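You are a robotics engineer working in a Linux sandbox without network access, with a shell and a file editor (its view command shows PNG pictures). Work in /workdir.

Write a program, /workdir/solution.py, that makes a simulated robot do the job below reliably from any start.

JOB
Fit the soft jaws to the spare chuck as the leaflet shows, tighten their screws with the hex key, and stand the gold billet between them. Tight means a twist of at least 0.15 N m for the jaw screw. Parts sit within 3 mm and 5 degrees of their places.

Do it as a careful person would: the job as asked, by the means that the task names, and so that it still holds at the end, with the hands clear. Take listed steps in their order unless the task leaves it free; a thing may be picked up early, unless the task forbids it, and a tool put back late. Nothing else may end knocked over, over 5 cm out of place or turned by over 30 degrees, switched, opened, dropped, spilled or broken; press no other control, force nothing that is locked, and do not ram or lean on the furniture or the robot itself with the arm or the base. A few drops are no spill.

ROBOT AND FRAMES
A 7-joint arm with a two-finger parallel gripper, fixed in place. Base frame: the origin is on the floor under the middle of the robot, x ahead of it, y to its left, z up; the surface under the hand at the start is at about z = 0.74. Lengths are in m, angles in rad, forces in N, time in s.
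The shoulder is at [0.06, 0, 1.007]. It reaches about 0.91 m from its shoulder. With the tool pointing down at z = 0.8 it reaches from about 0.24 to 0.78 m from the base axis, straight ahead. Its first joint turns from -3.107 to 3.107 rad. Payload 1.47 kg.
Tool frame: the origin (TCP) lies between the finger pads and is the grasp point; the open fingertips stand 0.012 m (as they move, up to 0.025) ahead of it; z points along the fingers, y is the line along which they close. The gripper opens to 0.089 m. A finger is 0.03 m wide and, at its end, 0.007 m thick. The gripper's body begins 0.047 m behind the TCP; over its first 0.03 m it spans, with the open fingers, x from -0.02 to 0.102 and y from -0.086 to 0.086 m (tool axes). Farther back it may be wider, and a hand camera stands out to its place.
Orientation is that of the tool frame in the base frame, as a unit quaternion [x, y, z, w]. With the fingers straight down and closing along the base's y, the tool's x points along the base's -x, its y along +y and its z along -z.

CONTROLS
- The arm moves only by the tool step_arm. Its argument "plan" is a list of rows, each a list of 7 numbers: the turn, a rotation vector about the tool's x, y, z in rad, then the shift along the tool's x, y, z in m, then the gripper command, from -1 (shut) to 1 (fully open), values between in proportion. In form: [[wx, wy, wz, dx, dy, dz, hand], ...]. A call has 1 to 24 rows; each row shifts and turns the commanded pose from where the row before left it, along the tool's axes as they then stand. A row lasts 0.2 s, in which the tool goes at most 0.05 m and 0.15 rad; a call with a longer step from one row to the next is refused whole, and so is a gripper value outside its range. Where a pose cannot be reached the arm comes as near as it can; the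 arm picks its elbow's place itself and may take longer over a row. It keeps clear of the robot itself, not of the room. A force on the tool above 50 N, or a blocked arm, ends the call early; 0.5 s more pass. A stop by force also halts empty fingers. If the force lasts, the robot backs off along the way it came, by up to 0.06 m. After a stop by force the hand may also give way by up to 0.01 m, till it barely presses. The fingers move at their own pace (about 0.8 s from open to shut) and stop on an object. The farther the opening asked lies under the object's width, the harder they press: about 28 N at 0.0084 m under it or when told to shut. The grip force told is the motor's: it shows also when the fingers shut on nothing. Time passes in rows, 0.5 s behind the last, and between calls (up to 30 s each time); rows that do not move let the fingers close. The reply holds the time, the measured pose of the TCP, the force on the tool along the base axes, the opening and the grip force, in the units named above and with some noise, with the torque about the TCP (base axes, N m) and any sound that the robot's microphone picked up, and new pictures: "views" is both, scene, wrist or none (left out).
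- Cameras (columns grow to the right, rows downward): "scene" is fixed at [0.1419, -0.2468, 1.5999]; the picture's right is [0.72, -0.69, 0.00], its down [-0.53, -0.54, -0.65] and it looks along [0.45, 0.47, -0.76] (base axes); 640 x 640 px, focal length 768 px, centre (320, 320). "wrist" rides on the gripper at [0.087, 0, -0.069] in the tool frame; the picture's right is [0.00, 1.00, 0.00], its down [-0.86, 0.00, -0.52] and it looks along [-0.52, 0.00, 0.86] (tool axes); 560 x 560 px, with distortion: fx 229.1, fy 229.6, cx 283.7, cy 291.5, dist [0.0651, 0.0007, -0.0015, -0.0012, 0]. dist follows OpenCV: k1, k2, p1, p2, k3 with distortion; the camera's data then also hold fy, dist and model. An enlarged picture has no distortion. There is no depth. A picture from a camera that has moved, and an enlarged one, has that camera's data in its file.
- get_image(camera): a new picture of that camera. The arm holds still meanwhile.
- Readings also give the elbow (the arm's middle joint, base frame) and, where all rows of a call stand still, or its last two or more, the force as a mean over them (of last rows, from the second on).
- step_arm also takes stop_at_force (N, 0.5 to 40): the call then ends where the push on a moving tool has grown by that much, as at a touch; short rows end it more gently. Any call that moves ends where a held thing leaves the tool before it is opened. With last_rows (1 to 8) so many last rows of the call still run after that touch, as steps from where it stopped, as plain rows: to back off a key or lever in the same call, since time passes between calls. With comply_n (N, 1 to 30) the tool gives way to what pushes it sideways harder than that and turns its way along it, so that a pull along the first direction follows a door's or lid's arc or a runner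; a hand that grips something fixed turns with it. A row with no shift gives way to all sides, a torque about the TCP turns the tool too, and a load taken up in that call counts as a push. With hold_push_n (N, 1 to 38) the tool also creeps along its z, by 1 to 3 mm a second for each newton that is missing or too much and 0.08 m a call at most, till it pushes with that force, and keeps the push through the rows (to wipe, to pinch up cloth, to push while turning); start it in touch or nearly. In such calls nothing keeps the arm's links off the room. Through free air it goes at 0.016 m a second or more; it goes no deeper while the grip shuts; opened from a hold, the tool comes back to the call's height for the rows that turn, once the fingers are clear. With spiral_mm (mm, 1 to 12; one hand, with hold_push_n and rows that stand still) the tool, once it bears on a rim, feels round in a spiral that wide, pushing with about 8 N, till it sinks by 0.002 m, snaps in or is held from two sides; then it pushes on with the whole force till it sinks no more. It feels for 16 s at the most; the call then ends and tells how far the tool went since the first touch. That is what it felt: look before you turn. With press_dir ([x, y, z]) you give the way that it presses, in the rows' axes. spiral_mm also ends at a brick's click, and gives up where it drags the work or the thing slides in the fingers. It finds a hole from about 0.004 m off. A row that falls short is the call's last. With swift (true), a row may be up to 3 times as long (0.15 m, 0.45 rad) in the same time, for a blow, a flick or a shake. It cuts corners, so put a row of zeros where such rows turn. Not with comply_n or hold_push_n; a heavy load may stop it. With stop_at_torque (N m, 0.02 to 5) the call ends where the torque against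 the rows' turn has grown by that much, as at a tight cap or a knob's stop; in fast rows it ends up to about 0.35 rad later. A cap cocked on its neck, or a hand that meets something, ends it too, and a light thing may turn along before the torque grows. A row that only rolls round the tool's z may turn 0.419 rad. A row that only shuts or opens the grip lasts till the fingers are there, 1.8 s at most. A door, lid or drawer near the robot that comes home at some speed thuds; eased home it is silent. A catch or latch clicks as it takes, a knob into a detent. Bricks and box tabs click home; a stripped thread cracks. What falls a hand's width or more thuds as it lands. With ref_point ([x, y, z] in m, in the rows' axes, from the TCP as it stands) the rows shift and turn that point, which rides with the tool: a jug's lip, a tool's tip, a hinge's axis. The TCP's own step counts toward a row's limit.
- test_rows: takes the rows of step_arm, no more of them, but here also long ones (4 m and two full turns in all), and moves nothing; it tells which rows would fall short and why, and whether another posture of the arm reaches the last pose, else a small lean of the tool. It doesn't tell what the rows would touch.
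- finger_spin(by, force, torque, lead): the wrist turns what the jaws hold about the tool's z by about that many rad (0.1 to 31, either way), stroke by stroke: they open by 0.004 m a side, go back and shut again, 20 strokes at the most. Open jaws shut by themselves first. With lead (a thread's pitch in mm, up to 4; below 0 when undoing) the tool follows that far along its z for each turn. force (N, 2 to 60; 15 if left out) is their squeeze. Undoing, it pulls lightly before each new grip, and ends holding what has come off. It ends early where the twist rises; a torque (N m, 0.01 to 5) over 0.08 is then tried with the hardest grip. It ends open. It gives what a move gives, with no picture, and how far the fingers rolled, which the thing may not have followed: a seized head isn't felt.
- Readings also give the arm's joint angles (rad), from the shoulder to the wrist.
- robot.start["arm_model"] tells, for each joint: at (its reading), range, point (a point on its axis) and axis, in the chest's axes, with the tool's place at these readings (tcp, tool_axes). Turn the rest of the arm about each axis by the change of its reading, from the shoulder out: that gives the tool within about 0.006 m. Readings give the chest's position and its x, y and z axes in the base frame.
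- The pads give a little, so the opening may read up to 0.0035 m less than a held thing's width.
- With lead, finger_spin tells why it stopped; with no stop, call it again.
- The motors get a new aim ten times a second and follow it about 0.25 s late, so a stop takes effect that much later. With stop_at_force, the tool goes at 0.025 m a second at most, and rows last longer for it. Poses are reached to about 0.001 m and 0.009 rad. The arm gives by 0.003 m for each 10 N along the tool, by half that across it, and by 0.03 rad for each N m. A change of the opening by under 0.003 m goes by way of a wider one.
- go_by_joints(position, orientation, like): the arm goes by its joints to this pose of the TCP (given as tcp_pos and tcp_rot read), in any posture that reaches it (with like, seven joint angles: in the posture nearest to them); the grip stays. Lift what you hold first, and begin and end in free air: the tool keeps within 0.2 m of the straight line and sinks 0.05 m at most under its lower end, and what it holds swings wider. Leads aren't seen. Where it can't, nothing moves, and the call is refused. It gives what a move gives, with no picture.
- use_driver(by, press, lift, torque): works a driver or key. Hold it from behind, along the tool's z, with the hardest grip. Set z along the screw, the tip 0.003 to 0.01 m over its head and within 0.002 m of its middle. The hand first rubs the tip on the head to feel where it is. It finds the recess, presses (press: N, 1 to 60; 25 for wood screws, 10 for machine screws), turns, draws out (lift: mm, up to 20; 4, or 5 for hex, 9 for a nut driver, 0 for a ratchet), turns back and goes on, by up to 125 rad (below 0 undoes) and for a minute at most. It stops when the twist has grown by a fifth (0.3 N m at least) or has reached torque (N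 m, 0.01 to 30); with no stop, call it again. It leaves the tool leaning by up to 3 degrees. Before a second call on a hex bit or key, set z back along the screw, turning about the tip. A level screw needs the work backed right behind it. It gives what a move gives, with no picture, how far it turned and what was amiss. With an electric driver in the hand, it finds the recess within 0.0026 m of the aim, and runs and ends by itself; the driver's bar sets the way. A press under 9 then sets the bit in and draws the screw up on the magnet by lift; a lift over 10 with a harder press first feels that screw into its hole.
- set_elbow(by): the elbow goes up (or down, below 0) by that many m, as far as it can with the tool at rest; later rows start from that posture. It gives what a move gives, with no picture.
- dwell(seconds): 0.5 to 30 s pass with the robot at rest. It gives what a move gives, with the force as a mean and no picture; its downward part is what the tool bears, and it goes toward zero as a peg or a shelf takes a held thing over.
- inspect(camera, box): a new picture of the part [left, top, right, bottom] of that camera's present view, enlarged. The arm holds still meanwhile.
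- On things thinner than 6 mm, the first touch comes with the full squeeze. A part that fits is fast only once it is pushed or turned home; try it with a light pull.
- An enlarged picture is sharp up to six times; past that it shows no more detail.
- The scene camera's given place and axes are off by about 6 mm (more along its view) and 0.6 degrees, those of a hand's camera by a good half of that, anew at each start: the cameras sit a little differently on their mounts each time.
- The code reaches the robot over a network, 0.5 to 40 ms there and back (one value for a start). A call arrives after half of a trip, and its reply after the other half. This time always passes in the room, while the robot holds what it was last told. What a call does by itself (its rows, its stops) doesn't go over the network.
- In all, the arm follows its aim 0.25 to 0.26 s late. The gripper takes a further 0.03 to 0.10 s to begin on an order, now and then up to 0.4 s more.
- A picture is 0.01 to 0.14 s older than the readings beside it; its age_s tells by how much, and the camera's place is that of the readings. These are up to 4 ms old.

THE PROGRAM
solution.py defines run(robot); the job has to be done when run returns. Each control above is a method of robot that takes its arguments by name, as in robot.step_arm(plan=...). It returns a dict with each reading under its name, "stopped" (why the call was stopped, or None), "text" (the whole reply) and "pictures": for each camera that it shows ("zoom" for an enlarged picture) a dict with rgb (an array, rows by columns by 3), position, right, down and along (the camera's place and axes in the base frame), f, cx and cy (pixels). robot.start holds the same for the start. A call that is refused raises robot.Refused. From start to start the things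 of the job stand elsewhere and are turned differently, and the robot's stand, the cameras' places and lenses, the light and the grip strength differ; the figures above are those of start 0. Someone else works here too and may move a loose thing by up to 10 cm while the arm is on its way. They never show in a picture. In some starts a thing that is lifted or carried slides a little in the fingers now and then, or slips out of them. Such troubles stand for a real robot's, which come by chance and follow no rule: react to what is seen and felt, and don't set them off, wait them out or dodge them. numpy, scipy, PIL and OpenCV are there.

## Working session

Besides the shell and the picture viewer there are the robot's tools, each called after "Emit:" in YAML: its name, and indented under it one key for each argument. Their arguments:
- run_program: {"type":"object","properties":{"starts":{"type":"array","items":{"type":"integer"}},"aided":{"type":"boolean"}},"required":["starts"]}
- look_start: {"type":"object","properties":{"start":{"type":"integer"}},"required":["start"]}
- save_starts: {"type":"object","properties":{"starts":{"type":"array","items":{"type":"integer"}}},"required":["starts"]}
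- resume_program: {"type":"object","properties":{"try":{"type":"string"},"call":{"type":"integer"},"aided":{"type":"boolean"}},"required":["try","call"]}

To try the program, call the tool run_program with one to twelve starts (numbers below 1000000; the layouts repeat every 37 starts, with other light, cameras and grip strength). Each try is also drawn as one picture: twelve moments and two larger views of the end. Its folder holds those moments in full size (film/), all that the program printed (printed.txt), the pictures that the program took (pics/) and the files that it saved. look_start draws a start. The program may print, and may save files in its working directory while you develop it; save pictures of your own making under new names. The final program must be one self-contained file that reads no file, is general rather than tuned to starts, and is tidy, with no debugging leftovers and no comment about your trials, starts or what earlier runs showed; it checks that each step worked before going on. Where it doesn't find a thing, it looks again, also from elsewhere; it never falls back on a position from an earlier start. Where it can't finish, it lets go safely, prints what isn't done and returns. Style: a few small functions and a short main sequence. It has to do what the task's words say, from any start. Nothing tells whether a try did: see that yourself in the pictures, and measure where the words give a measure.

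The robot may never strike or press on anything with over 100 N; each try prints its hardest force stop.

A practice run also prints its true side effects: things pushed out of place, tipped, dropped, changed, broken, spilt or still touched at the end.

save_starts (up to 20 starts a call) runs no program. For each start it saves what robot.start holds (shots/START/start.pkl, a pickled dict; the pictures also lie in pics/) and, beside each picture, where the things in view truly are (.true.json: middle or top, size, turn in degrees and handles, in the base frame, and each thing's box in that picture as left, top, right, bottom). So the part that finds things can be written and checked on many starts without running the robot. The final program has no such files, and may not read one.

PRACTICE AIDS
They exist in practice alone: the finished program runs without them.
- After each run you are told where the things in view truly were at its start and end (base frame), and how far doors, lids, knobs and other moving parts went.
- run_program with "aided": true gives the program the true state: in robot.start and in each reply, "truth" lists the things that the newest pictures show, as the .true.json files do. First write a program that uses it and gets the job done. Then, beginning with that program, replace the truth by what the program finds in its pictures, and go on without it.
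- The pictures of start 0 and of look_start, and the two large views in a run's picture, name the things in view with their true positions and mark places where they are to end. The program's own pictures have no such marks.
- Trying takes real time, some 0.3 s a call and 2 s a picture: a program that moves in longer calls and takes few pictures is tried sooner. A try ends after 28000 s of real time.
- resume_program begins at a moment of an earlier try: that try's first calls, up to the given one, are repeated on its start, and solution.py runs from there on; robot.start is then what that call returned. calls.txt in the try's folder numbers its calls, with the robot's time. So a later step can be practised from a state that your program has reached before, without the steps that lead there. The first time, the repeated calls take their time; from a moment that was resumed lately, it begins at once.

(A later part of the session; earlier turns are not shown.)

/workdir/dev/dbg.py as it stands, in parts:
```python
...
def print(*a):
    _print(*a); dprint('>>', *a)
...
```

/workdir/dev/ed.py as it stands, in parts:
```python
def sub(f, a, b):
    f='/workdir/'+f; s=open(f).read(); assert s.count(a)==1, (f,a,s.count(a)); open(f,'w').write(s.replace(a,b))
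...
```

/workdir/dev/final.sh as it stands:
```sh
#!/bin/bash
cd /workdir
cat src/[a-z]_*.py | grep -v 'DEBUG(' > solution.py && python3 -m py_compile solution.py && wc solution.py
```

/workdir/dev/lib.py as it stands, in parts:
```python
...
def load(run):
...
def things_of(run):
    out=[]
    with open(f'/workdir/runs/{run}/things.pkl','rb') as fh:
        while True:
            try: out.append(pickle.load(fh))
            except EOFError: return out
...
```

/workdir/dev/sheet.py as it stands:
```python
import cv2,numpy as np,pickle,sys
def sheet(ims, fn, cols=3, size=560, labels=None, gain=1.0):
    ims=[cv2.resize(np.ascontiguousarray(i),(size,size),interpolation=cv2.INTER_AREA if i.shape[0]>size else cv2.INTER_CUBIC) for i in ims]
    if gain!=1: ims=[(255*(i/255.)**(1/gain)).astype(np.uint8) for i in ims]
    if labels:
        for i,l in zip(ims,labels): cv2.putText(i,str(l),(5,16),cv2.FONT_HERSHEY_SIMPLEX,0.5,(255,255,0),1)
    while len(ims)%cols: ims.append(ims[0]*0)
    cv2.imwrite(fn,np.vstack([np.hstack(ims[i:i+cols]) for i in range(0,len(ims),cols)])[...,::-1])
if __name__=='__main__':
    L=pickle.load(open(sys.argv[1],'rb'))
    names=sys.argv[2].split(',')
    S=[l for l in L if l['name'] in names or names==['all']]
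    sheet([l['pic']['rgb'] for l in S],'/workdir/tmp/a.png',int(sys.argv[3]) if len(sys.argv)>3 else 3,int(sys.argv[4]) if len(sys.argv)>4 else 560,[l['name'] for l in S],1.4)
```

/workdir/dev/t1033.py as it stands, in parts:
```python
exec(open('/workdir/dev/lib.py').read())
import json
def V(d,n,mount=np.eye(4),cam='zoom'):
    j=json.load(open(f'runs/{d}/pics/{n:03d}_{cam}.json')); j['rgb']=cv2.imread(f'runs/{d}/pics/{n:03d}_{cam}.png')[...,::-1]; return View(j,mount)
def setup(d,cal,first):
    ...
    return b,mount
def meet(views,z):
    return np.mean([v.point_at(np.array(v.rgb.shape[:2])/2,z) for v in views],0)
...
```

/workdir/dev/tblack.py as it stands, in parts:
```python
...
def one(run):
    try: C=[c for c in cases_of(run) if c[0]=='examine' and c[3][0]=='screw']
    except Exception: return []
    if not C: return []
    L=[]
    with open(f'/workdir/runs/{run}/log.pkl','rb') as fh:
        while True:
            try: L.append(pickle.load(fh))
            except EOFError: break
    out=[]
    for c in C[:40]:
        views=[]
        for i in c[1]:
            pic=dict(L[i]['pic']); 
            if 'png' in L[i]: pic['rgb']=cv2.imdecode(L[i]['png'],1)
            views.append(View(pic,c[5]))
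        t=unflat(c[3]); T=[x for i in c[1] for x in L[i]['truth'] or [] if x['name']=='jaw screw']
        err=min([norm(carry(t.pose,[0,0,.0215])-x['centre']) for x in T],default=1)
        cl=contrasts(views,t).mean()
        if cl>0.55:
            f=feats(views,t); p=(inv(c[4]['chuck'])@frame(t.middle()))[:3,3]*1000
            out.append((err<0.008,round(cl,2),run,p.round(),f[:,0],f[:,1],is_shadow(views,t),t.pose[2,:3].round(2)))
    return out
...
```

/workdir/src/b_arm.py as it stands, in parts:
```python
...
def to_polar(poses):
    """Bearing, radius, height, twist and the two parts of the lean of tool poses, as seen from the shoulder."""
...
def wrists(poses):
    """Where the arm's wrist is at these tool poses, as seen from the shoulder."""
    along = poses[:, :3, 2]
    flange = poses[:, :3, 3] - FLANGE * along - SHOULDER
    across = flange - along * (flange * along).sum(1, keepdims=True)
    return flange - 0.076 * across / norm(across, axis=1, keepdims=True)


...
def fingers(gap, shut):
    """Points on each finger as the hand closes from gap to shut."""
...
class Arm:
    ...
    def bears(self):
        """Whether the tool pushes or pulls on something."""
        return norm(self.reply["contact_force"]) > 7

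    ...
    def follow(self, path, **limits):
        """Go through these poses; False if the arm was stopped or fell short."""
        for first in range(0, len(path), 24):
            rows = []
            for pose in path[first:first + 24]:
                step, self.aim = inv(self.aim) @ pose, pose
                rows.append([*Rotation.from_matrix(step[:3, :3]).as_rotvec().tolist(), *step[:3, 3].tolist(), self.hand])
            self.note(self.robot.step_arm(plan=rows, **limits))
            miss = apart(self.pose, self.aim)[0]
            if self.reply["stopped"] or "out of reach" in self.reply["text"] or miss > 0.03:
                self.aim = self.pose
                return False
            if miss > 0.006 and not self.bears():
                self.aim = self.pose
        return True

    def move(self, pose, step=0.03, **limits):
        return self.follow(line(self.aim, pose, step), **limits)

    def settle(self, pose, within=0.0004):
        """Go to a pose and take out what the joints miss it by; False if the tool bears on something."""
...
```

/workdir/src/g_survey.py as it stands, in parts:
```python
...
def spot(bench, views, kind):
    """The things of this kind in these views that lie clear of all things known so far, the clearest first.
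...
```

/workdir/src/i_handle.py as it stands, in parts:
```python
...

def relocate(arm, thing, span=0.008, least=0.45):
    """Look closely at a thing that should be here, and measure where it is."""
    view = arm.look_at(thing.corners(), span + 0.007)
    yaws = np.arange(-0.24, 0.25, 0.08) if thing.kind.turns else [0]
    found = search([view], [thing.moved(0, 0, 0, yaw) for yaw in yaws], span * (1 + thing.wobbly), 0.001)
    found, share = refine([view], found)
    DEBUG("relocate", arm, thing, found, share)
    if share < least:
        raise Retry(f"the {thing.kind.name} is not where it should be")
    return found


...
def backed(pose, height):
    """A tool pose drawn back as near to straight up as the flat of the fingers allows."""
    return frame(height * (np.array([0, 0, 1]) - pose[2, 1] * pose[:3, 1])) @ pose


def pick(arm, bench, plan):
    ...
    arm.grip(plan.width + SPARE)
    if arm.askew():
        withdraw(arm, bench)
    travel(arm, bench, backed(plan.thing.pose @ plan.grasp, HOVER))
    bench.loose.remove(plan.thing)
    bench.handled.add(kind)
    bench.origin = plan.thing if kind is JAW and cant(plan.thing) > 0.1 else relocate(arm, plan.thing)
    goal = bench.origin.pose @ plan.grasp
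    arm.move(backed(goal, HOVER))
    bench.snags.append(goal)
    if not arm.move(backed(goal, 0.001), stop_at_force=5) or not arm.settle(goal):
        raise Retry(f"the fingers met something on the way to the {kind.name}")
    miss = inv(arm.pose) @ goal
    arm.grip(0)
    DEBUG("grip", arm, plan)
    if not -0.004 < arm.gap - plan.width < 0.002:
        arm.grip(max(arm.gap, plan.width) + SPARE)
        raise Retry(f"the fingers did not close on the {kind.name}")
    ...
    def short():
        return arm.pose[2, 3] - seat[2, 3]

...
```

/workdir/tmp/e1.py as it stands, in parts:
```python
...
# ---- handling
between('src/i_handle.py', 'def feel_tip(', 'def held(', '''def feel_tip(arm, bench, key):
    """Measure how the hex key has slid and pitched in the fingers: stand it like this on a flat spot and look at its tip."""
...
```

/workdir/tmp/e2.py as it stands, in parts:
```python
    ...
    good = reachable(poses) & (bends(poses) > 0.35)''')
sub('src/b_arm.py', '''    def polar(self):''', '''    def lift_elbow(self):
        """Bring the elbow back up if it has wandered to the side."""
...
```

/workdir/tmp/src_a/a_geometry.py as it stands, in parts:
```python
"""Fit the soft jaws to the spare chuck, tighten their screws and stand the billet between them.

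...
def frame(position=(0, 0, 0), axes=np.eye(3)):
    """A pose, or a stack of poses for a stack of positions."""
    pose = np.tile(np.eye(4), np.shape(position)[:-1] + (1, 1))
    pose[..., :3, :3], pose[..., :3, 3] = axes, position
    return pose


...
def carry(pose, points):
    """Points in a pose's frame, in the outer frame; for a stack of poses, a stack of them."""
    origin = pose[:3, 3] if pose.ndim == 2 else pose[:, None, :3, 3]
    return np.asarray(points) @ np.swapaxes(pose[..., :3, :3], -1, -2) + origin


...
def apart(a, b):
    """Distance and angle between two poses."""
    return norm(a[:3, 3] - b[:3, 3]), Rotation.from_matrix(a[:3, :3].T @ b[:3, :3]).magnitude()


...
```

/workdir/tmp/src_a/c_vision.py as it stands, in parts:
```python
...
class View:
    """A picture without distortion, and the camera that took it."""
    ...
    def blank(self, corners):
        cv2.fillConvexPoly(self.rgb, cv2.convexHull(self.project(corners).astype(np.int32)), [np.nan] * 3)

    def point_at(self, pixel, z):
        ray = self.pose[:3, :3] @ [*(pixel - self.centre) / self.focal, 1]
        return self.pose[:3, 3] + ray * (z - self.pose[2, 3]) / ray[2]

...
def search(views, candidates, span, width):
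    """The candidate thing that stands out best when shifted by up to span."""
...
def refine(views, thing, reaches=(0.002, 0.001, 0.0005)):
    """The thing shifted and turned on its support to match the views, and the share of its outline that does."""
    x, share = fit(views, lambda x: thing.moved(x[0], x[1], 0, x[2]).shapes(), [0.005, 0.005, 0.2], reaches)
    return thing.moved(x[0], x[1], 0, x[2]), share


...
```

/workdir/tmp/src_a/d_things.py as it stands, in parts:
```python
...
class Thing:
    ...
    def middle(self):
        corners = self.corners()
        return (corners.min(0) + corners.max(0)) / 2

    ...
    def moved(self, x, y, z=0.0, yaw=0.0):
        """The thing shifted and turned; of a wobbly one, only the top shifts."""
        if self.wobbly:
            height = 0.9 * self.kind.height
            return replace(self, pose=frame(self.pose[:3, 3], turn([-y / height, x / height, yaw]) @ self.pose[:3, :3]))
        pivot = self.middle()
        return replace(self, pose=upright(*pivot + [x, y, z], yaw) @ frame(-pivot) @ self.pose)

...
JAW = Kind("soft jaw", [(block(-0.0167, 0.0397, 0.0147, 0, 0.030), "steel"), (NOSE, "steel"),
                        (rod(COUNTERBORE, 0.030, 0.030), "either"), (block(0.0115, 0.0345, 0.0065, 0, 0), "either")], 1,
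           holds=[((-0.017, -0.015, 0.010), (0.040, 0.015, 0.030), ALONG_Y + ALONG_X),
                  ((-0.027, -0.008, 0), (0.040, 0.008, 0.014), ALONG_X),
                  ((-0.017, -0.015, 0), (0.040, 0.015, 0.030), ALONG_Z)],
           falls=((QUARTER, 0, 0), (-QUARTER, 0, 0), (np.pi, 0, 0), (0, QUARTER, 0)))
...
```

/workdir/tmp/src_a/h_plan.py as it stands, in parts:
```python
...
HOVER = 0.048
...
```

View /workdir/tmp/s1031b.png

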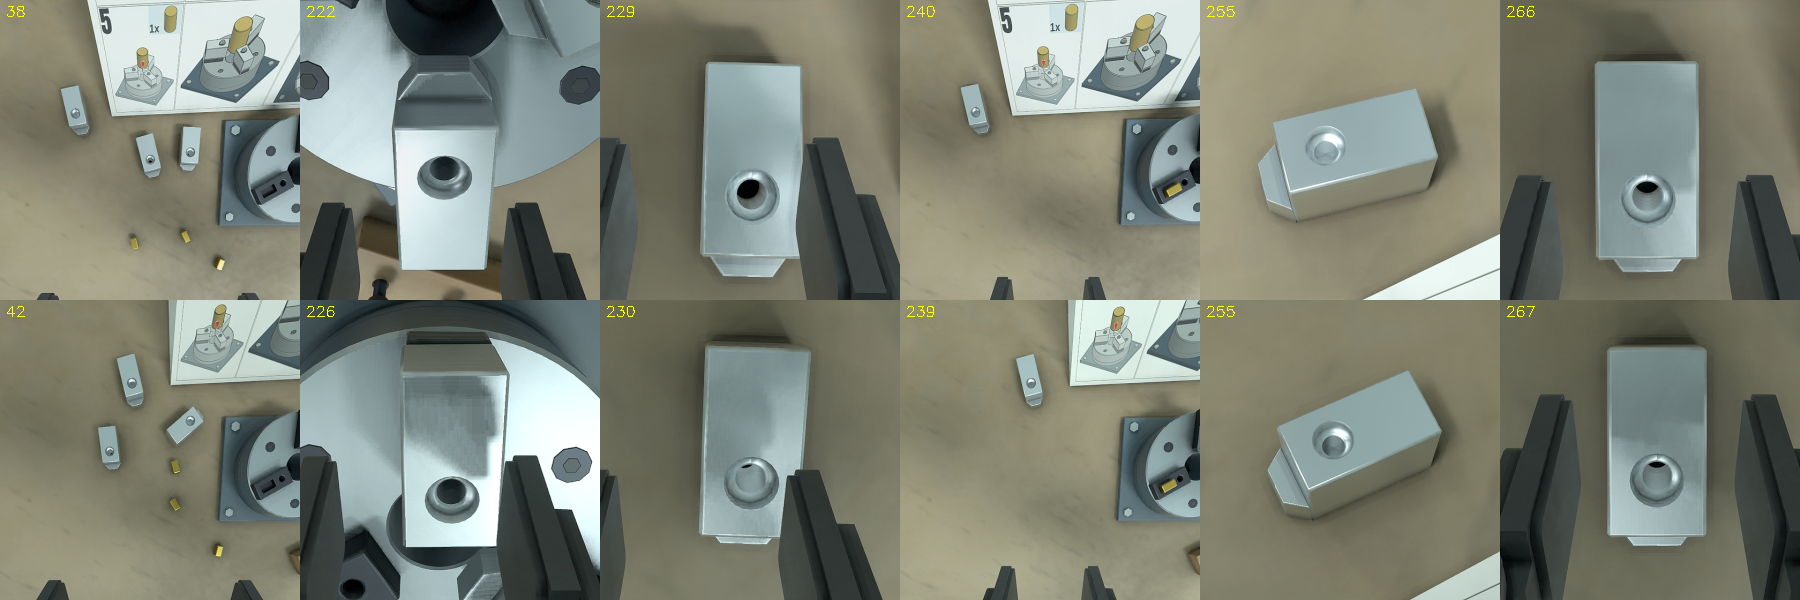

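```bash
cd /workdir; cat > dev/tjawspan.py <<'E'
src=open('/workdir/dev/t1033.py').read(); exec(src[:src.index('def meet')])
import os
def reloc(view,thing,span):
    f=search([view],[thing.moved(0,0,0,y) for y in np.arange(-0.24,0.25,0.08)],span,0.001)
    return refine([view],f)
CAM=frame([0.087,0,-0.069],Rotation.from_matrix(np.array([[0,1,0],[-0.857,0,-0.515],[-0.515,0,0.857]]).T).as_matrix())
for d,cal,first,n,true in (('042_start1031',[6,10,13,17,22,26,29],[38,43,46,50],229,[0.693,0.532]),('041_start1025',[8,11,15,18,23,27,30],[42,45,49,52],230,None)):
    b,mount=setup(d,cal,first); b.fitted=[]; b.handled=set()
    J=spot(b,[V(d,k,mount) for k in first],JAW)[:3]
    v=V(d,n,mount)
    for c in fingers(0.04,0.04): v.blank(carry(v.told@inv(CAM),c))
    t=min(J,key=lambda t:norm(t.middle()-v.point_at(np.array(v.rgb.shape[:2])/2,0.76)))
    print(d,'first',carry(t.pose,[.0063,0,.015])*1000,true)
    for span in (0.008,0.016):
        f,s=reloc(v,t,span); print('  ',span,carry(f.pose,[.0063,0,.015])*1000,round(s,2))
worst=[]
for run in [r for r in sorted(os.listdir('runs')) if r[:3] in ('036','038')]:
    if not os.path.exists(f'runs/{run}/log.pkl'): continue
    L=load(run)
    for what,i,name,p0,sunk,p1,mount,pose in things_of(run):
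        if what=='relocate' and name=='soft jaw' and not sunk:
            v=View(L[i]['pic'],mount)
            for c in fingers(L[i]['gap'],L[i]['gap']): v.blank(carry(pose,c))
            f,s=reloc(v,Thing(JAW,p0),0.016)
            worst.append((round(apart(f.pose,p1)[0]*1000,1),round(apart(p0,p1)[0]*1000,1),round(s,2),run))
print(len(worst),*sorted(worst)[-5:],sep='\n'); print(sorted(float(w[1]) for w in worst)[-10:], sorted(float(w[2]) for w in worst)[:10])
E
time python3 dev/tjawspan.py
```

```text
042_start1031 first [692.93 532.04 754.6 ] [0.693, 0.532]
   0.008 [692.58 531.64 754.6 ] 0.79
   0.016 [692.58 531.64 754.6 ] 0.79
041_start1025 first [730.65 440.07 754.81] None
   0.008 [731.44 439.96 754.81] 0.94
   0.016 [731.44 439.96 754.81] 0.94
100
(np.float64(0.0), np.float64(2.5), np.float64(0.87), '038_start68')
(np.float64(0.0), np.float64(2.5), np.float64(0.94), '036_start67')
(np.float64(0.0), np.float64(3.9), np.float64(0.85), '036_start57')
(np.float64(0.0), np.float64(4.4), np.float64(0.77), '038_start81')
(np.float64(14.6), np.float64(8.7), np.float64(0.02), '038_start80')
[1.9, 2.0, 2.1, 2.2, 2.2, 2.5, 2.5, 3.9, 4.4, 8.7] [0.02, 0.61, 0.67, 0.67, 0.68, 0.71, 0.71, 0.72, 0.73, 0.74]
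real	0m33.261s
user	0m33.662s
sys	0m1.001s
```

```bash
cd /workdir; for r in 042_start1031 041_start1025; do sed -n 188,200p runs/$r/calls.txt | tr '\n' '|'; echo; done; grep -h "SHORT\|out of" runs/03[68]_start*/dbg.txt | cut -c1-230 | head -20; cat > dev/toff.py <<'E'
exec(open('/workdir/dev/lib.py').read())
import os
R=[]
for run in [r for r in sorted(os.listdir('runs')) if r[:3] in ('036','038')]:
    for what,i,name,p0,sunk,p1,mount,pose in things_of(run):
        if what=='relocate' and name in('soft jaw','drive key','billet') and not sunk:
            R.append((abs(round(float((inv(pose)@p0)[1,3])*1000,1)),round(float(norm(wrists(pose[None]))),3),name,run,i))
print(len(R),*sorted(R)[-8:],sep='\n')
E
python3 dev/toff.py
```

```text
188 247.2 s step_arm|189 248.7 s step_arm|190 249.7 s dwell|191 249.7 s inspect|192 252.1 s step_arm|193 254.5 s step_arm|194 256.7 s step_arm|195 258.6 s step_arm|196 259.6 s dwell|197 259.6 s inspect|198 261.2 s step_arm|199 262.9 s step_arm|200 264.1 s step_arm|
188 254.8 s step_arm|189 272.5 s step_arm|190 274.3 s step_arm|191 275.6 s step_arm|192 276.6 s dwell|193 276.6 s inspect|194 277.5 s step_arm|195 281.1 s step_arm|196 282.1 s dwell|197 282.1 s inspect|198 283.6 s step_arm|199 285.4 s step_arm|200 286.6 s step_arm|
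   [27 t=39.9 set_elbow]  {'out of reach, approached as far as the arm can': 'row 1'} p [0.5837, 0.0803, 0.9415] gap 0.0888 J [-0.6  0.3  0.8  1.8 -0.   1.1 -1.7]
   [29 t=44.4 set_elbow]  {'out of reach, approached as far as the arm can': 'row 1'} p [0.4792, 0.0027, 1.0991] gap 0.0888 J [-0.7 -0.3  0.6  1.9  0.2  1.5 -0.1]
   [213 t=280.5 set_elbow]  {'out of reach, approached as far as the arm can': 'row 1'} p [0.6161, 0.2107, 0.8797] gap 0.03 J [-0.2  0.6  0.5  1.5  0.   1.1 -1.8]
   [25 t=37.0 set_elbow]  {'out of reach, approached as far as the arm can': 'row 1'} p [0.5484, 0.1258, 0.9396] gap 0.0888 J [-0.3  0.2  0.5  1.9  0.1  1.1 -1.8]
   [29 t=46.9 set_elbow]  {'out of reach, approached as far as the arm can': 'row 1'} p [0.478, 0.4566, 1.0657] gap 0.0888 J [ 0.5  0.4  0.6  1.4 -0.5  1.2  1.1]
   [129 t=207.0 set_elbow]  {'out of reach, approached as far as the arm can': 'row 1'} p [0.4787, 0.401, 0.8704] gap 0.0 J [ 1.3  0.6 -0.6  1.6 -0.   1.1  0.8]
   [131 t=210.3 set_elbow]  {'out of reach, approached as far as the arm can': 'row 1'} p [0.4256, 0.4537, 0.8559] gap 0.0 J [ 1.5  0.7 -0.5  1.6 -0.4  1.1  1.9]
   [248 t=349.6 set_elbow]  {'out of reach, approached as far as the arm can': 'row 1'} p [0.5376, 0.4499, 0.7941] gap 0.0299 J [ 0.4  0.8  0.4  1.6  0.2  0.7 -1.3]
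   [793 t=1214.5 set_elbow]  {'out of reach, approached as far as the arm can': 'row 1'} p [0.5541, 0.2794, 0.9899] gap 0.0182 J [ 0.5  0.3  0.1  1.6 -0.1  1.3 -2.6]
   [925 t=1428.7 set_elbow]  {'out of reach, approached as far as the arm can': 'row 1'} p [0.5572, 0.2767, 0.9856] gap 0.0179 J [ 0.2  0.4  0.4  1.5 -0.1  1.3 -2.5]
   [27 t=41.9 set_elbow]  {'out of reach, approached as far as the arm can': 'row 1'} p [0.6131, -0.0493, 0.9414] gap 0.0889 J [-0.7  0.4  0.7  1.7 -0.1  1.2 -1.7]
   [29 t=46.4 set_elbow]  {'out of reach, approached as far as the arm can': 'row 1'} p [0.4805, 0.0015, 1.1008] gap 0.0889 J [-0.7 -0.2  0.6  1.9  0.1  1.5 -0.1]
   [329 t=432.1 set_elbow]  {'out of reach, approached as far as the arm can': 'row 1'} p [0.5283, -0.3146, 0.8718] gap 0.0797 J [-1.2  0.4  0.5  2.   0.6  0.7 -1.7]
   [363 t=476.8 set_elbow]  {'out of reach, approached as far as the arm can': 'row 1'} p [0.558, -0.0334, 0.9736] gap 0.0176 J [-0.7  0.1  0.7  1.9 -0.1  1.1 -1.4]
   [365 t=481.3 set_elbow]  {'out of reach, approached as far as the arm can': 'row 1'} p [0.6576, 0.0776, 0.9782] gap 0.0176 J [-0.1  0.5  0.3  1.4 -0.1  1.3 -2.5]
   [952 t=1498.0 set_elbow]  {'out of reach, approached as far as the arm can': 'row 1'} p [0.7173, -0.1878, 0.9263] gap 0.08 J [ 0.2  0.5 -0.5  1.7  0.2  0.5  0.1]
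   [954 t=1500.5 set_elbow]  {'out of reach, approached as far as the arm can': 'row 1'} p [0.7247, -0.168, 0.93] gap 0.08 J [-0.1  0.5 -0.2  1.8 -0.5  0.4  0.9]
   [27 t=40.3 set_elbow]  {'out of reach, approached as far as the arm can': 'row 1'} p [0.5577, -0.0993, 0.9408] gap 0.0889 J [-1.2  0.3  1.   1.9 -0.1  1.1 -1.7]
   [29 t=45.5 set_elbow]  {'out of reach, approached as far as the arm can': 'row 1'} p [0.4805, 0.0006, 1.1008] gap 0.0889 J [-0.6 -0.2  0.5  1.9  0.1  1.5 -0.1]
   [32 t=50.1 set_elbow]  {'out of reach, approached as far as the arm can': 'row 1'} p [0.528, 0.2107, 1.0605] gap 0.0889 J [-0.4 -0.2  0.8  2.  -0.   0.9  0.4]
125
(7.0, 0.538, 'soft jaw', '038_start76', 45)
(7.0, 0.595, 'soft jaw', '038_start81', 36)
(7.0, 0.629, 'soft jaw', '038_start76', 44)
(7.1, 0.536, 'soft jaw', '038_start81', 35)
(7.5, 0.539, 'soft jaw', '038_start68', 67)
(7.5, 0.545, 'soft jaw', '036_start65', 31)
(7.8, 0.624, 'soft jaw', '036_start65', 29)
(10.3, 0.644, 'soft jaw', '036_start41', 21)
```

```bash
cd /workdir; cat > dev/toff2.py <<'E'
exec(open('/workdir/dev/lib.py').read())
L=load('036_start41')
for i in (20,21,22): print(L[i]['n'],L[i]['t'],L[i]['tcp'],L[i]['gap'],L[i]['joints'])
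for what,i,name,p0,sunk,p1,mount,pose in things_of('036_start41'):
    if i==21: print((inv(pose)@p0).round(3)*1000)
src=open('/workdir/dev/t1033.py').read(); exec(src[src.index('import json'):src.index('def meet')])
CAM=frame([0.087,0,-0.069],Rotation.from_matrix(np.array([[0,1,0],[-0.857,0,-0.515],[-0.515,0,0.857]]).T).as_matrix())
for d,cal,first,n,prev in (('042_start1031',[6,10,13,17,22,26,29],[38,43,46,50],229,222),('041_start1025',[8,11,15,18,23,27,30],[42,45,49,52],230,226)):
    b,mount=setup(d,cal,first); b.fitted=b.fitted[:3]; b.handled=set()
    J=spot(b,[V(d,k,mount) for k in first],JAW)[:3]
    v=V(d,n,mount); t=min(J,key=lambda t:norm(t.middle()-v.point_at(np.array(v.rgb.shape[:2])/2,0.76)))
    tool=v.told@inv(CAM)
    print(d,'jaw in tool\n',(inv(tool)@t.pose)[:3]*1000,'\nwrist',norm(wrists(tool[None])),'polar',to_polar(tool[None]),'prev',to_polar((V(d,prev).told@inv(CAM))[None]))
E
python3 dev/toff2.py; grep -n "soft jaw" -A1 runs/036_start41/dbg.txt | cut -c1-200 | sed -n 1,20p
```

```text
224 291.3 [0.6158, 0.2102, 0.8962] 0.0394 [-0.164, 0.614, 0.536, 1.508, 0.044, 1.168, -1.812]
228 299.9 [0.6083, 0.5239, 0.8288] 0.0668 [0.663, 1.183, 0.248, 0.656, -0.195, 1.147, -0.222]
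256 333.4 [0.617, 0.1241, 0.9091] 0.0681 [-0.059, 0.513, 0.302, 1.52, -0.03, 1.26, -2.398]
[[   -5.  -984.   177.   -16.]
 [-1000.     5.    -1.    10.]
 [    0.  -177.  -984.    88.]
 [    0.     0.     0.  1000.]]
042_start1031 jaw in tool
 [[ 768.25   19.52  639.86  -41.86]
 [  24.84 -999.69    0.66   10.09]
 [ 639.67   15.38 -768.49   65.76]] 
wrist 0.62102550883976 polar [[ 0.72  0.82  0.82 -0.52 -0.34 -0.6 ]] prev [[ 0.26  0.52  0.89  0.81 -0.01  0.  ]]
041_start1025 jaw in tool
 [[ 940.37   19.48  339.59  -18.44]
 [  23.68 -999.69   -8.22   14.68]
 [ 339.32   15.77 -940.54   75.03]] 
wrist 0.6413942894741957 polar [[ 0.6   0.79  0.82 -0.33 -0.1  -0.33]] prev [[ 0.3   0.61  0.89 -0.29 -0.05 -0.16]]
19:154 t219 see soft jaw moved [0.8 0.1] 2.2 share 0.88 err [-0.7  0.4 -0.3 -0.3]
20-168 t231   grip gap 29.9/30 tilt 0 bend 1.1 J [ 0.4  1.1  0.1  1.  -0.1  1.1  0.3]
--
22:189 t251 see soft jaw moved [-0.1  0.1] 1.6 share 0.76 err [-1.1  0.1 -0.3  1.8]
23:193 t257 see soft jaw moved [1.8 0.7] 0.5 share 0.94 err [-1.1  1.  -0.3 -1.1]
24-209 t271   grip gap 30.0/30 tilt 20 bend 0.9 J [ 0.7  1.1 -0.1  0.9 -0.2  1.   1.2]
--
27:224 t291 see soft jaw moved [0.7 0.6] 0.6 share 0.95 err [ 0.1  0.2 -0.3 -0.2]
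28:228 t300 see soft jaw moved [0.9 0.1] 0.4 share 0.97 err [ 0.5 -0.2 -0.3 -0.3]
29-243 t314   grip gap 57.7/57 tilt 10 bend 1.0 J [ 0.7  1.2  0.2  0.8 -0.2  1.  -0.2]
--
31:256 t333 see soft jaw moved [0.  0.3] 0.3 share 0.91 err [-0.1  0.7 -0.3  0.6]
32-261 t342 see screw moved [0.3 1. ] 1.2 share 0.78 err [-0.6  0.5  0.2  0. ]
```

```bash
cd /workdir; python3 - <<'E'
exec(open('dev/ed.py').read())
sub('src/b_arm.py','if miss > 0.006 and not self.bears():','if miss > 0.005 and not self.bears():')
sub('src/b_arm.py','''        """Go through these poses; False if the arm was stopped or fell short."""''','''        """Go through these poses; False if the arm was stopped or fell short. A free tool shows where its aim is."""''')
sub('src/i_handle.py','    arm.move(backed(goal, HOVER))\n','    arm.settle(backed(goal, HOVER), within=0.002)\n')
E
wc -c dev/exp.py; bash dev/build.sh
```

```text
0 dev/exp.py
```

Emit:
run_program:
  starts: [1002,1007,1017,1018,1020,1025,1031,1033,1034]
  aided: true

```text
start 1002: the program ran to its end; ended at 1357 s after 909 calls; force stops 0; side effects: none; picture: runs/045_start1002/film.png
truly, at the start (base frame, m): brass drive key middle [0.504, 0.186, 0.749], turned -40.0 degrees; soft jaw middle [0.735, 0.214, 0.755], turned 10.0 degrees; brass drive key middle [0.466, 0.228, 0.749], turned -1.0 degrees; soft jaw middle [0.718, 0.323, 0.755], turned 11.0 degrees; brass drive key middle [0.652, 0.284, 0.749], turned 29.0 degrees; soft jaw middle [0.641, 0.405, 0.755], turned -179.0 degrees; anodized setting billet middle [0.726, -0.112, 0.77], turned 40.0 degrees; jaw screw middle [0.494, -0.105, 0.767], turned -62.0 degrees; jaw screw middle [0.515, -0.145, 0.767], turned -62.0 degrees; jaw screw middle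 [0.537, -0.186, 0.767], turned -62.0 degrees; screw rack middle [0.515, -0.145, 0.754], turned -62.0 degrees; red-handled hex key middle [0.721, -0.207, 0.804], turned -113.0 degrees
truly, at the end (base frame, m): soft jaw middle [0.687, 0.07, 0.835], turned -2.0 degrees; soft jaw middle [0.617, 0.11, 0.835], turned 120.0 degrees; soft jaw middle [0.617, 0.03, 0.835], turned -120.0 degrees; anodized setting billet middle [0.64, 0.07, 0.864], turned 80.0 degrees; jaw screw middle [0.62, 0.036, 0.832], turned -54.0 degrees; jaw screw middle [0.62, 0.105, 0.832], turned -31.0 degrees; jaw screw middle [0.68, 0.07, 0.832], turned -51.0 degrees; screw rack middle [0.515, -0.145, 0.754], turned -62.0 degrees; red-handled hex key middle [0.722, -0.207, 0.804], turned -113.0 degrees
Done.

start 1007: the program ran to its end; ended at 3322 s after 1995 calls; force stops 0; side effects: none; picture: runs/045_start1007/film.png
truly, at the start (base frame, m): brass drive key middle [0.469, -0.5, 0.749], turned -109.0 degrees; soft jaw middle [0.443, -0.555, 0.755], turned -171.0 degrees; brass drive key middle [0.461, -0.451, 0.749], turned -60.0 degrees; soft jaw middle [0.519, -0.591, 0.755], turned -82.0 degrees; brass drive key middle [0.464, -0.392, 0.749], turned -120.0 degrees; soft jaw middle [0.607, -0.629, 0.755], turned -65.0 degrees; anodized setting billet middle [0.089, -0.571, 0.77], turned 58.0 degrees; jaw screw middle [0.162, -0.394, 0.767], turned -151.0 degrees; jaw screw middle [0.122, -0.416, 0.767], turned -151.0 degrees; jaw screw middle [0.082, -0.438, 0.767], turned -151.0 degrees; red-handled hex key middle [-0.103, -0.558, 0.804], turned 171.0 degrees; screw rack middle [0.122, -0.416, 0.754], turned -151.0 degrees; key holder middle [-0.103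, -0.558, 0.76], turned 171.0 degrees
truly, at the end (base frame, m): soft jaw middle [0.229, -0.517, 0.835], turned 150.0 degrees; soft jaw middle [0.27, -0.586, 0.835], turned -90.0 degrees; soft jaw middle [0.311, -0.517, 0.835], turned 30.0 degrees; anodized setting billet middle [0.269, -0.54, 0.864], turned 72.0 degrees; jaw screw middle [0.235, -0.52, 0.832], turned -111.0 degrees; jaw screw middle [0.305, -0.52, 0.832], turned -136.0 degrees; jaw screw middle [0.27, -0.58, 0.832], turned -149.0 degrees; red-handled hex key middle [-0.103, -0.558, 0.804], turned 172.0 degrees; screw rack middle [0.121, -0.416, 0.754], turned -151.0 degrees; key holder middle [-0.104, -0.558, 0.76], turned 171.0 degrees
the drive key did not go into its place; looking again
the drive key did not come up; looking again
the drive key could not be taken up; looking again
the drive key could not be taken up; looking again
there is no way to take the drive key; looking again
there is no way to take the drive key; looking again
the drive key could not be taken up; looking again
the drive key could not be taken up; looking again
solution.py:1483: RuntimeWarning: invalid value encountered in arccos
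  DEBUG("dragged", arm, (shift * 1000).round(), ((arm.pose - touch)[:3, 3] * 1000).round(), f"tilt {np.degrees(np.arccos(-touch[2,2])):.0f}")
the drive key could not be taken up; looking again
the drive key could not be taken up; looking again
Done.

start 1017: the program ran to its end; ended at 1728 s after 1118 calls; force stops 0; side effects: none; picture: runs/045_start1017/film.png
truly, at the start (base frame, m): brass drive key middle [0.552, 0.394, 0.749], turned 21.0 degrees; soft jaw middle [0.655, 0.41, 0.755], turned 96.0 degrees; brass drive key middle [0.439, 0.403, 0.749], turned 85.0 degrees; soft jaw middle [0.618, 0.489, 0.755], turned -14.0 degrees; brass drive key middle [0.502, 0.503, 0.749], turned -28.0 degrees; soft jaw middle [0.594, 0.571, 0.755], turned 0.0 degrees; anodized setting billet middle [0.636, 0.02, 0.77], turned 84.0 degrees; jaw screw middle [0.448, 0.127, 0.767], turned -55.0 degrees; jaw screw middle [0.474, 0.089, 0.767], turned -55.0 degrees; jaw screw middle [0.501, 0.052, 0.767], turned -55.0 degrees; screw rack middle [0.474, 0.089, 0.754], turned -55.0 degrees; red-handled hex key middle [0.714, -0.042, 0.804], turned -90.0 degrees; key holder middle [0.714, -0.042, 0.76], turned -90.0 degrees; leaflet middle [0.817, 0.245, 0.873], turned -88.0 degrees
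truly, at the end (base frame, m): soft jaw middle [0.637, 0.221, 0.835], turned 0.0 degrees; soft jaw middle [0.567, 0.26, 0.835], turned 120.0 degrees; soft jaw middle [0.566, 0.18, 0.835], turned -120.0 degrees; anodized setting billet middle [0.591, 0.22, 0.864], turned 87.0 degrees; jaw screw middle [0.57, 0.186, 0.832], turned -5.0 degrees; jaw screw middle [0.63, 0.22, 0.832], turned -25.0 degrees; jaw screw middle [0.57, 0.255, 0.832], turned -60.0 degrees; red-handled hex key middle [0.714, -0.043, 0.804], turned -90.0 degrees; screw rack middle [0.474, 0.089, 0.754], turned -55.0 degrees; key holder middle [0.714, -0.042, 0.76], turned -90.0 degrees
the drive key did not come up; looking again
the hand has lost its load; looking again
stopped in row 4: the held thing left the tool; the commanded pose is now the measured one; looking again
Done.

start 1018: the program ran to its end; ended at 1435 s after 943 calls; force stops 0; side effects: none; picture: runs/045_start1018/film.png
truly, at the start (base frame, m): brass drive key middle [0.497, 0.419, 0.749], turned 177.0 degrees; soft jaw middle [0.63, 0.399, 0.755], turned 10.0 degrees; brass drive key middle [0.632, 0.483, 0.749], turned -37.0 degrees; soft jaw middle [0.723, 0.398, 0.755], turned -39.0 degrees; brass drive key middle [0.481, 0.493, 0.749], turned 13.0 degrees; soft jaw middle [0.745, 0.471, 0.755], turned -3.0 degrees; anodized setting billet middle [0.723, 0.04, 0.77], turned -90.0 degrees; jaw screw middle [0.622, 0.026, 0.767], turned -111.0 degrees; jaw screw middle [0.606, -0.017, 0.767], turned -111.0 degrees; jaw screw middle [0.59, -0.06, 0.767], turned -111.0 degrees; screw rack middle [0.606, -0.017, 0.754], turned -111.0 degrees; red-handled hex key middle [0.737, -0.074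, 0.804], turned -129.0 degrees
truly, at the end (base frame, m): soft jaw middle [0.637, 0.221, 0.835], turned 0.0 degrees; soft jaw middle [0.567, 0.18, 0.835], turned -120.0 degrees; soft jaw middle [0.566, 0.261, 0.835], turned 120.0 degrees; anodized setting billet middle [0.59, 0.221, 0.864], turned -50.0 degrees; jaw screw middle [0.63, 0.22, 0.832], turned -102.0 degrees; jaw screw middle [0.57, 0.255, 0.832], turned -92.0 degrees; jaw screw middle [0.57, 0.186, 0.832], turned -93.0 degrees; screw rack middle [0.606, -0.017, 0.754], turned -111.0 degrees; red-handled hex key middle [0.737, -0.074, 0.804], turned -128.0 degrees; key holder middle [0.737, -0.074, 0.76], turned -129.0 degrees
stopped in row 4: the held thing left the tool; the commanded pose is now the measured one; looking again
Done.

start 1020: the program ran to its end; ended at 1447 s after 944 calls; force stops 0; side effects: none; picture: runs/045_start1020/film.png
truly, at the start (base frame, m): brass drive key middle [0.43, -0.463, 0.749], turned -94.0 degrees; soft jaw middle [0.438, -0.648, 0.755], turned -50.0 degrees; brass drive key middle [0.51, -0.495, 0.749], turned -136.0 degrees; soft jaw middle [0.511, -0.607, 0.755], turned -87.0 degrees; brass drive key middle [0.454, -0.547, 0.749], turned 86.0 degrees; soft jaw middle [0.589, -0.583, 0.755], turned -60.0 degrees; anodized setting billet middle [0.08, -0.661, 0.77], turned 177.0 degrees; jaw screw middle [0.066, -0.551, 0.767], turned 149.0 degrees; jaw screw middle [0.026, -0.528, 0.767], turned 149.0 degrees; jaw screw middle [-0.013, -0.504, 0.767], turned 149.0 degrees; screw rack middle [0.026, -0.528, 0.754], turned 149.0 degrees
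truly, at the end (base frame, m): soft jaw middle [0.23, -0.517, 0.835], turned 150.0 degrees; soft jaw middle [0.27, -0.587, 0.835], turned -90.0 degrees; soft jaw middle [0.311, -0.517, 0.835], turned 30.0 degrees; anodized setting billet middle [0.271, -0.54, 0.864], turned -159.0 degrees; jaw screw middle [0.305, -0.52, 0.832], turned 162.0 degrees; jaw screw middle [0.27, -0.58, 0.832], turned 165.0 degrees; jaw screw middle [0.235, -0.52, 0.832], turned -174.0 degrees; screw rack middle [0.026, -0.527, 0.754], turned 149.0 degrees; red-handled hex key middle [-0.107, -0.625, 0.804], turned -172.0 degrees; key holder middle [-0.106, -0.624, 0.76], turned -173.0 degrees
stopped in row 9: the held thing left the tool; the commanded pose is now the measured one; looking again
Done.

start 1025: the program ran to its end; ended at 1433 s after 965 calls; force stops 0; side effects: none; picture: runs/045_start1025/film.png
truly, at the start (base frame, m): brass drive key middle [0.44, 0.272, 0.749], turned -10.0 degrees; soft jaw middle [0.665, 0.346, 0.755], turned 129.0 degrees; brass drive key middle [0.53, 0.362, 0.749], turned -148.0 degrees; soft jaw middle [0.732, 0.44, 0.755], turned 14.0 degrees; brass drive key middle [0.597, 0.362, 0.749], turned 16.0 degrees; soft jaw middle [0.627, 0.479, 0.755], turned 6.0 degrees; anodized setting billet middle [0.648, -0.034, 0.77], turned -9.0 degrees; jaw screw middle [0.42, 0.091, 0.767], turned -62.0 degrees; jaw screw middle [0.442, 0.051, 0.767], turned -62.0 degrees; jaw screw middle [0.463, 0.01, 0.767], turned -62.0 degrees; screw rack middle [0.442, 0.051, 0.754], turned -62.0 degrees; red-handled hex key middle [0.524, -0.227, 0.804], turned -120.0 degrees
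truly, at the end (base frame, m): soft jaw middle [0.567, 0.13, 0.835], turned -120.0 degrees; soft jaw middle [0.567, 0.211, 0.835], turned 120.0 degrees; soft jaw middle [0.636, 0.171, 0.835], turned 0.0 degrees; anodized setting billet middle [0.59, 0.17, 0.864], turned 21.0 degrees; jaw screw middle [0.57, 0.136, 0.832], turned -48.0 degrees; jaw screw middle [0.63, 0.17, 0.832], turned -71.0 degrees; jaw screw middle [0.57, 0.205, 0.832], turned -49.0 degrees; red-handled hex key middle [0.522, -0.227, 0.804], turned -120.0 degrees; screw rack middle [0.442, 0.051, 0.754], turned -62.0 degrees; key holder middle [0.522, -0.227, 0.76], turned -120.0 degrees
Done.

start 1031: the program ran to its end; ended at 1298 s after 838 calls; force stops 0; side effects: none; picture: runs/045_start1031/film.png
truly, at the start (base frame, m): brass drive key middle [0.422, 0.269, 0.749], turned -17.0 degrees; soft jaw middle [0.632, 0.338, 0.755], turned -3.0 degrees; brass drive key middle [0.478, 0.339, 0.749], turned 26.0 degrees; soft jaw middle [0.62, 0.408, 0.755], turned 15.0 degrees; brass drive key middle [0.464, 0.437, 0.749], turned 13.0 degrees; soft jaw middle [0.693, 0.532, 0.755], turned 10.0 degrees; anodized setting billet middle [0.759, 0.011, 0.77], turned -78.0 degrees; jaw screw middle [0.468, 0.027, 0.767], turned -54.0 degrees; jaw screw middle [0.495, -0.011, 0.767], turned -54.0 degrees; jaw screw middle [0.522, -0.048, 0.767], turned -54.0 degrees; screw rack middle [0.495, -0.011, 0.754], turned -54.0 degrees
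truly, at the end (base frame, m): soft jaw middle [0.567, 0.13, 0.835], turned -120.0 degrees; soft jaw middle [0.637, 0.17, 0.835], turned 0.0 degrees; soft jaw middle [0.567, 0.21, 0.835], turned 120.0 degrees; anodized setting billet middle [0.591, 0.17, 0.864], turned 42.0 degrees; jaw screw middle [0.57, 0.136, 0.832], turned -69.0 degrees; jaw screw middle [0.57, 0.205, 0.832], turned -44.0 degrees; jaw screw middle [0.63, 0.17, 0.832], turned -31.0 degrees; screw rack middle [0.495, -0.011, 0.754], turned -54.0 degrees; red-handled hex key middle [0.722, -0.176, 0.804], turned -55.0 degrees
Done.

start 1033: the program ran to its end; ended at 1493 s after 1007 calls; force stops 0; side effects: none; picture: runs/045_start1033/film.png
truly, at the start (base frame, m): brass drive key middle [0.39, -0.36, 0.749], turned -113.0 degrees; soft jaw middle [0.428, -0.551, 0.755], turned 56.0 degrees; brass drive key middle [0.486, -0.407, 0.749], turned -116.0 degrees; soft jaw middle [0.541, -0.673, 0.755], turned -117.0 degrees; brass drive key middle [0.487, -0.579, 0.749], turned 84.0 degrees; soft jaw middle [0.63, -0.548, 0.755], turned -77.0 degrees; anodized setting billet middle [0.112, -0.588, 0.77], turned -155.0 degrees; jaw screw middle [0.111, -0.447, 0.767], turned -171.0 degrees; jaw screw middle [0.065, -0.454, 0.767], turned -171.0 degrees; jaw screw middle [0.02, -0.462, 0.767], turned -171.0 degrees; screw rack middle [0.065, -0.454, 0.754], turned -171.0 degrees; red-handled hex key middle [-0.128, -0.561, 0.804], turned 153.0 degrees; leaflet middle [0.257, -0.807, 0.873], turned 167.0 degrees; key holder middle [-0.128, -0.561, 0.76], turned 153.0 degrees
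truly, at the end (base frame, m): soft jaw middle [0.23, -0.517, 0.835], turned 150.0 degrees; soft jaw middle [0.31, -0.517, 0.835], turned 30.0 degrees; soft jaw middle [0.27, -0.587, 0.835], turned -90.0 degrees; anodized setting billet middle [0.271, -0.54, 0.864], turned -120.0 degrees; jaw screw middle [0.305, -0.52, 0.832], turned -154.0 degrees; jaw screw middle [0.235, -0.52, 0.832], turned -168.0 degrees; jaw screw middle [0.27, -0.58, 0.832], turned -161.0 degrees; screw rack middle [0.065, -0.454, 0.754], turned -171.0 degrees; red-handled hex key middle [-0.128, -0.562, 0.804], turned 153.0 degrees; key holder middle [-0.128, -0.562, 0.76], turned 153.0 degrees
the drive key did not come up; looking again
Done.

start 1034: the program ran to its end; ended at 1400 s after 929 calls; force stops 0; side effects: none; picture: runs/045_start1034/film.png
truly, at the start (base frame, m): brass drive key middle [0.523, 0.356, 0.749], turned -4.0 degrees; soft jaw middle [0.641, 0.387, 0.755], turned 130.0 degrees; brass drive key middle [0.452, 0.383, 0.749], turned -16.0 degrees; soft jaw middle [0.628, 0.468, 0.755], turned 30.0 degrees; brass drive key middle [0.458, 0.434, 0.749], turned -23.0 degrees; soft jaw middle [0.611, 0.548, 0.755], turned -147.0 degrees; anodized setting billet middle [0.634, 0.047, 0.77], turned -94.0 degrees; jaw screw middle [0.546, -0.009, 0.767], turned -113.0 degrees; jaw screw middle [0.528, -0.051, 0.767], turned -113.0 degrees; jaw screw middle [0.51, -0.093, 0.767], turned -113.0 degrees
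truly, at the end (base frame, m): soft jaw middle [0.567, 0.179, 0.835], turned -119.0 degrees; soft jaw middle [0.636, 0.221, 0.835], turned -1.0 degrees; soft jaw middle [0.566, 0.26, 0.835], turned 120.0 degrees; anodized setting billet middle [0.59, 0.22, 0.864], turned -76.0 degrees; jaw screw middle [0.57, 0.255, 0.832], turned -93.0 degrees; jaw screw middle [0.57, 0.186, 0.832], turned -96.0 degrees; jaw screw middle [0.63, 0.22, 0.832], turned -86.0 degrees; red-handled hex key middle [0.701, -0.088, 0.804], turned -59.0 degrees; screw rack middle [0.528, -0.052, 0.754], turned -113.0 degrees; key holder middle [0.7, -0.087, 0.76], turned -59.0 degrees
Done.
```

```bash
cd /workdir; bash dev/final.sh
```

```text
 1639 10251 81276 solution.py
```

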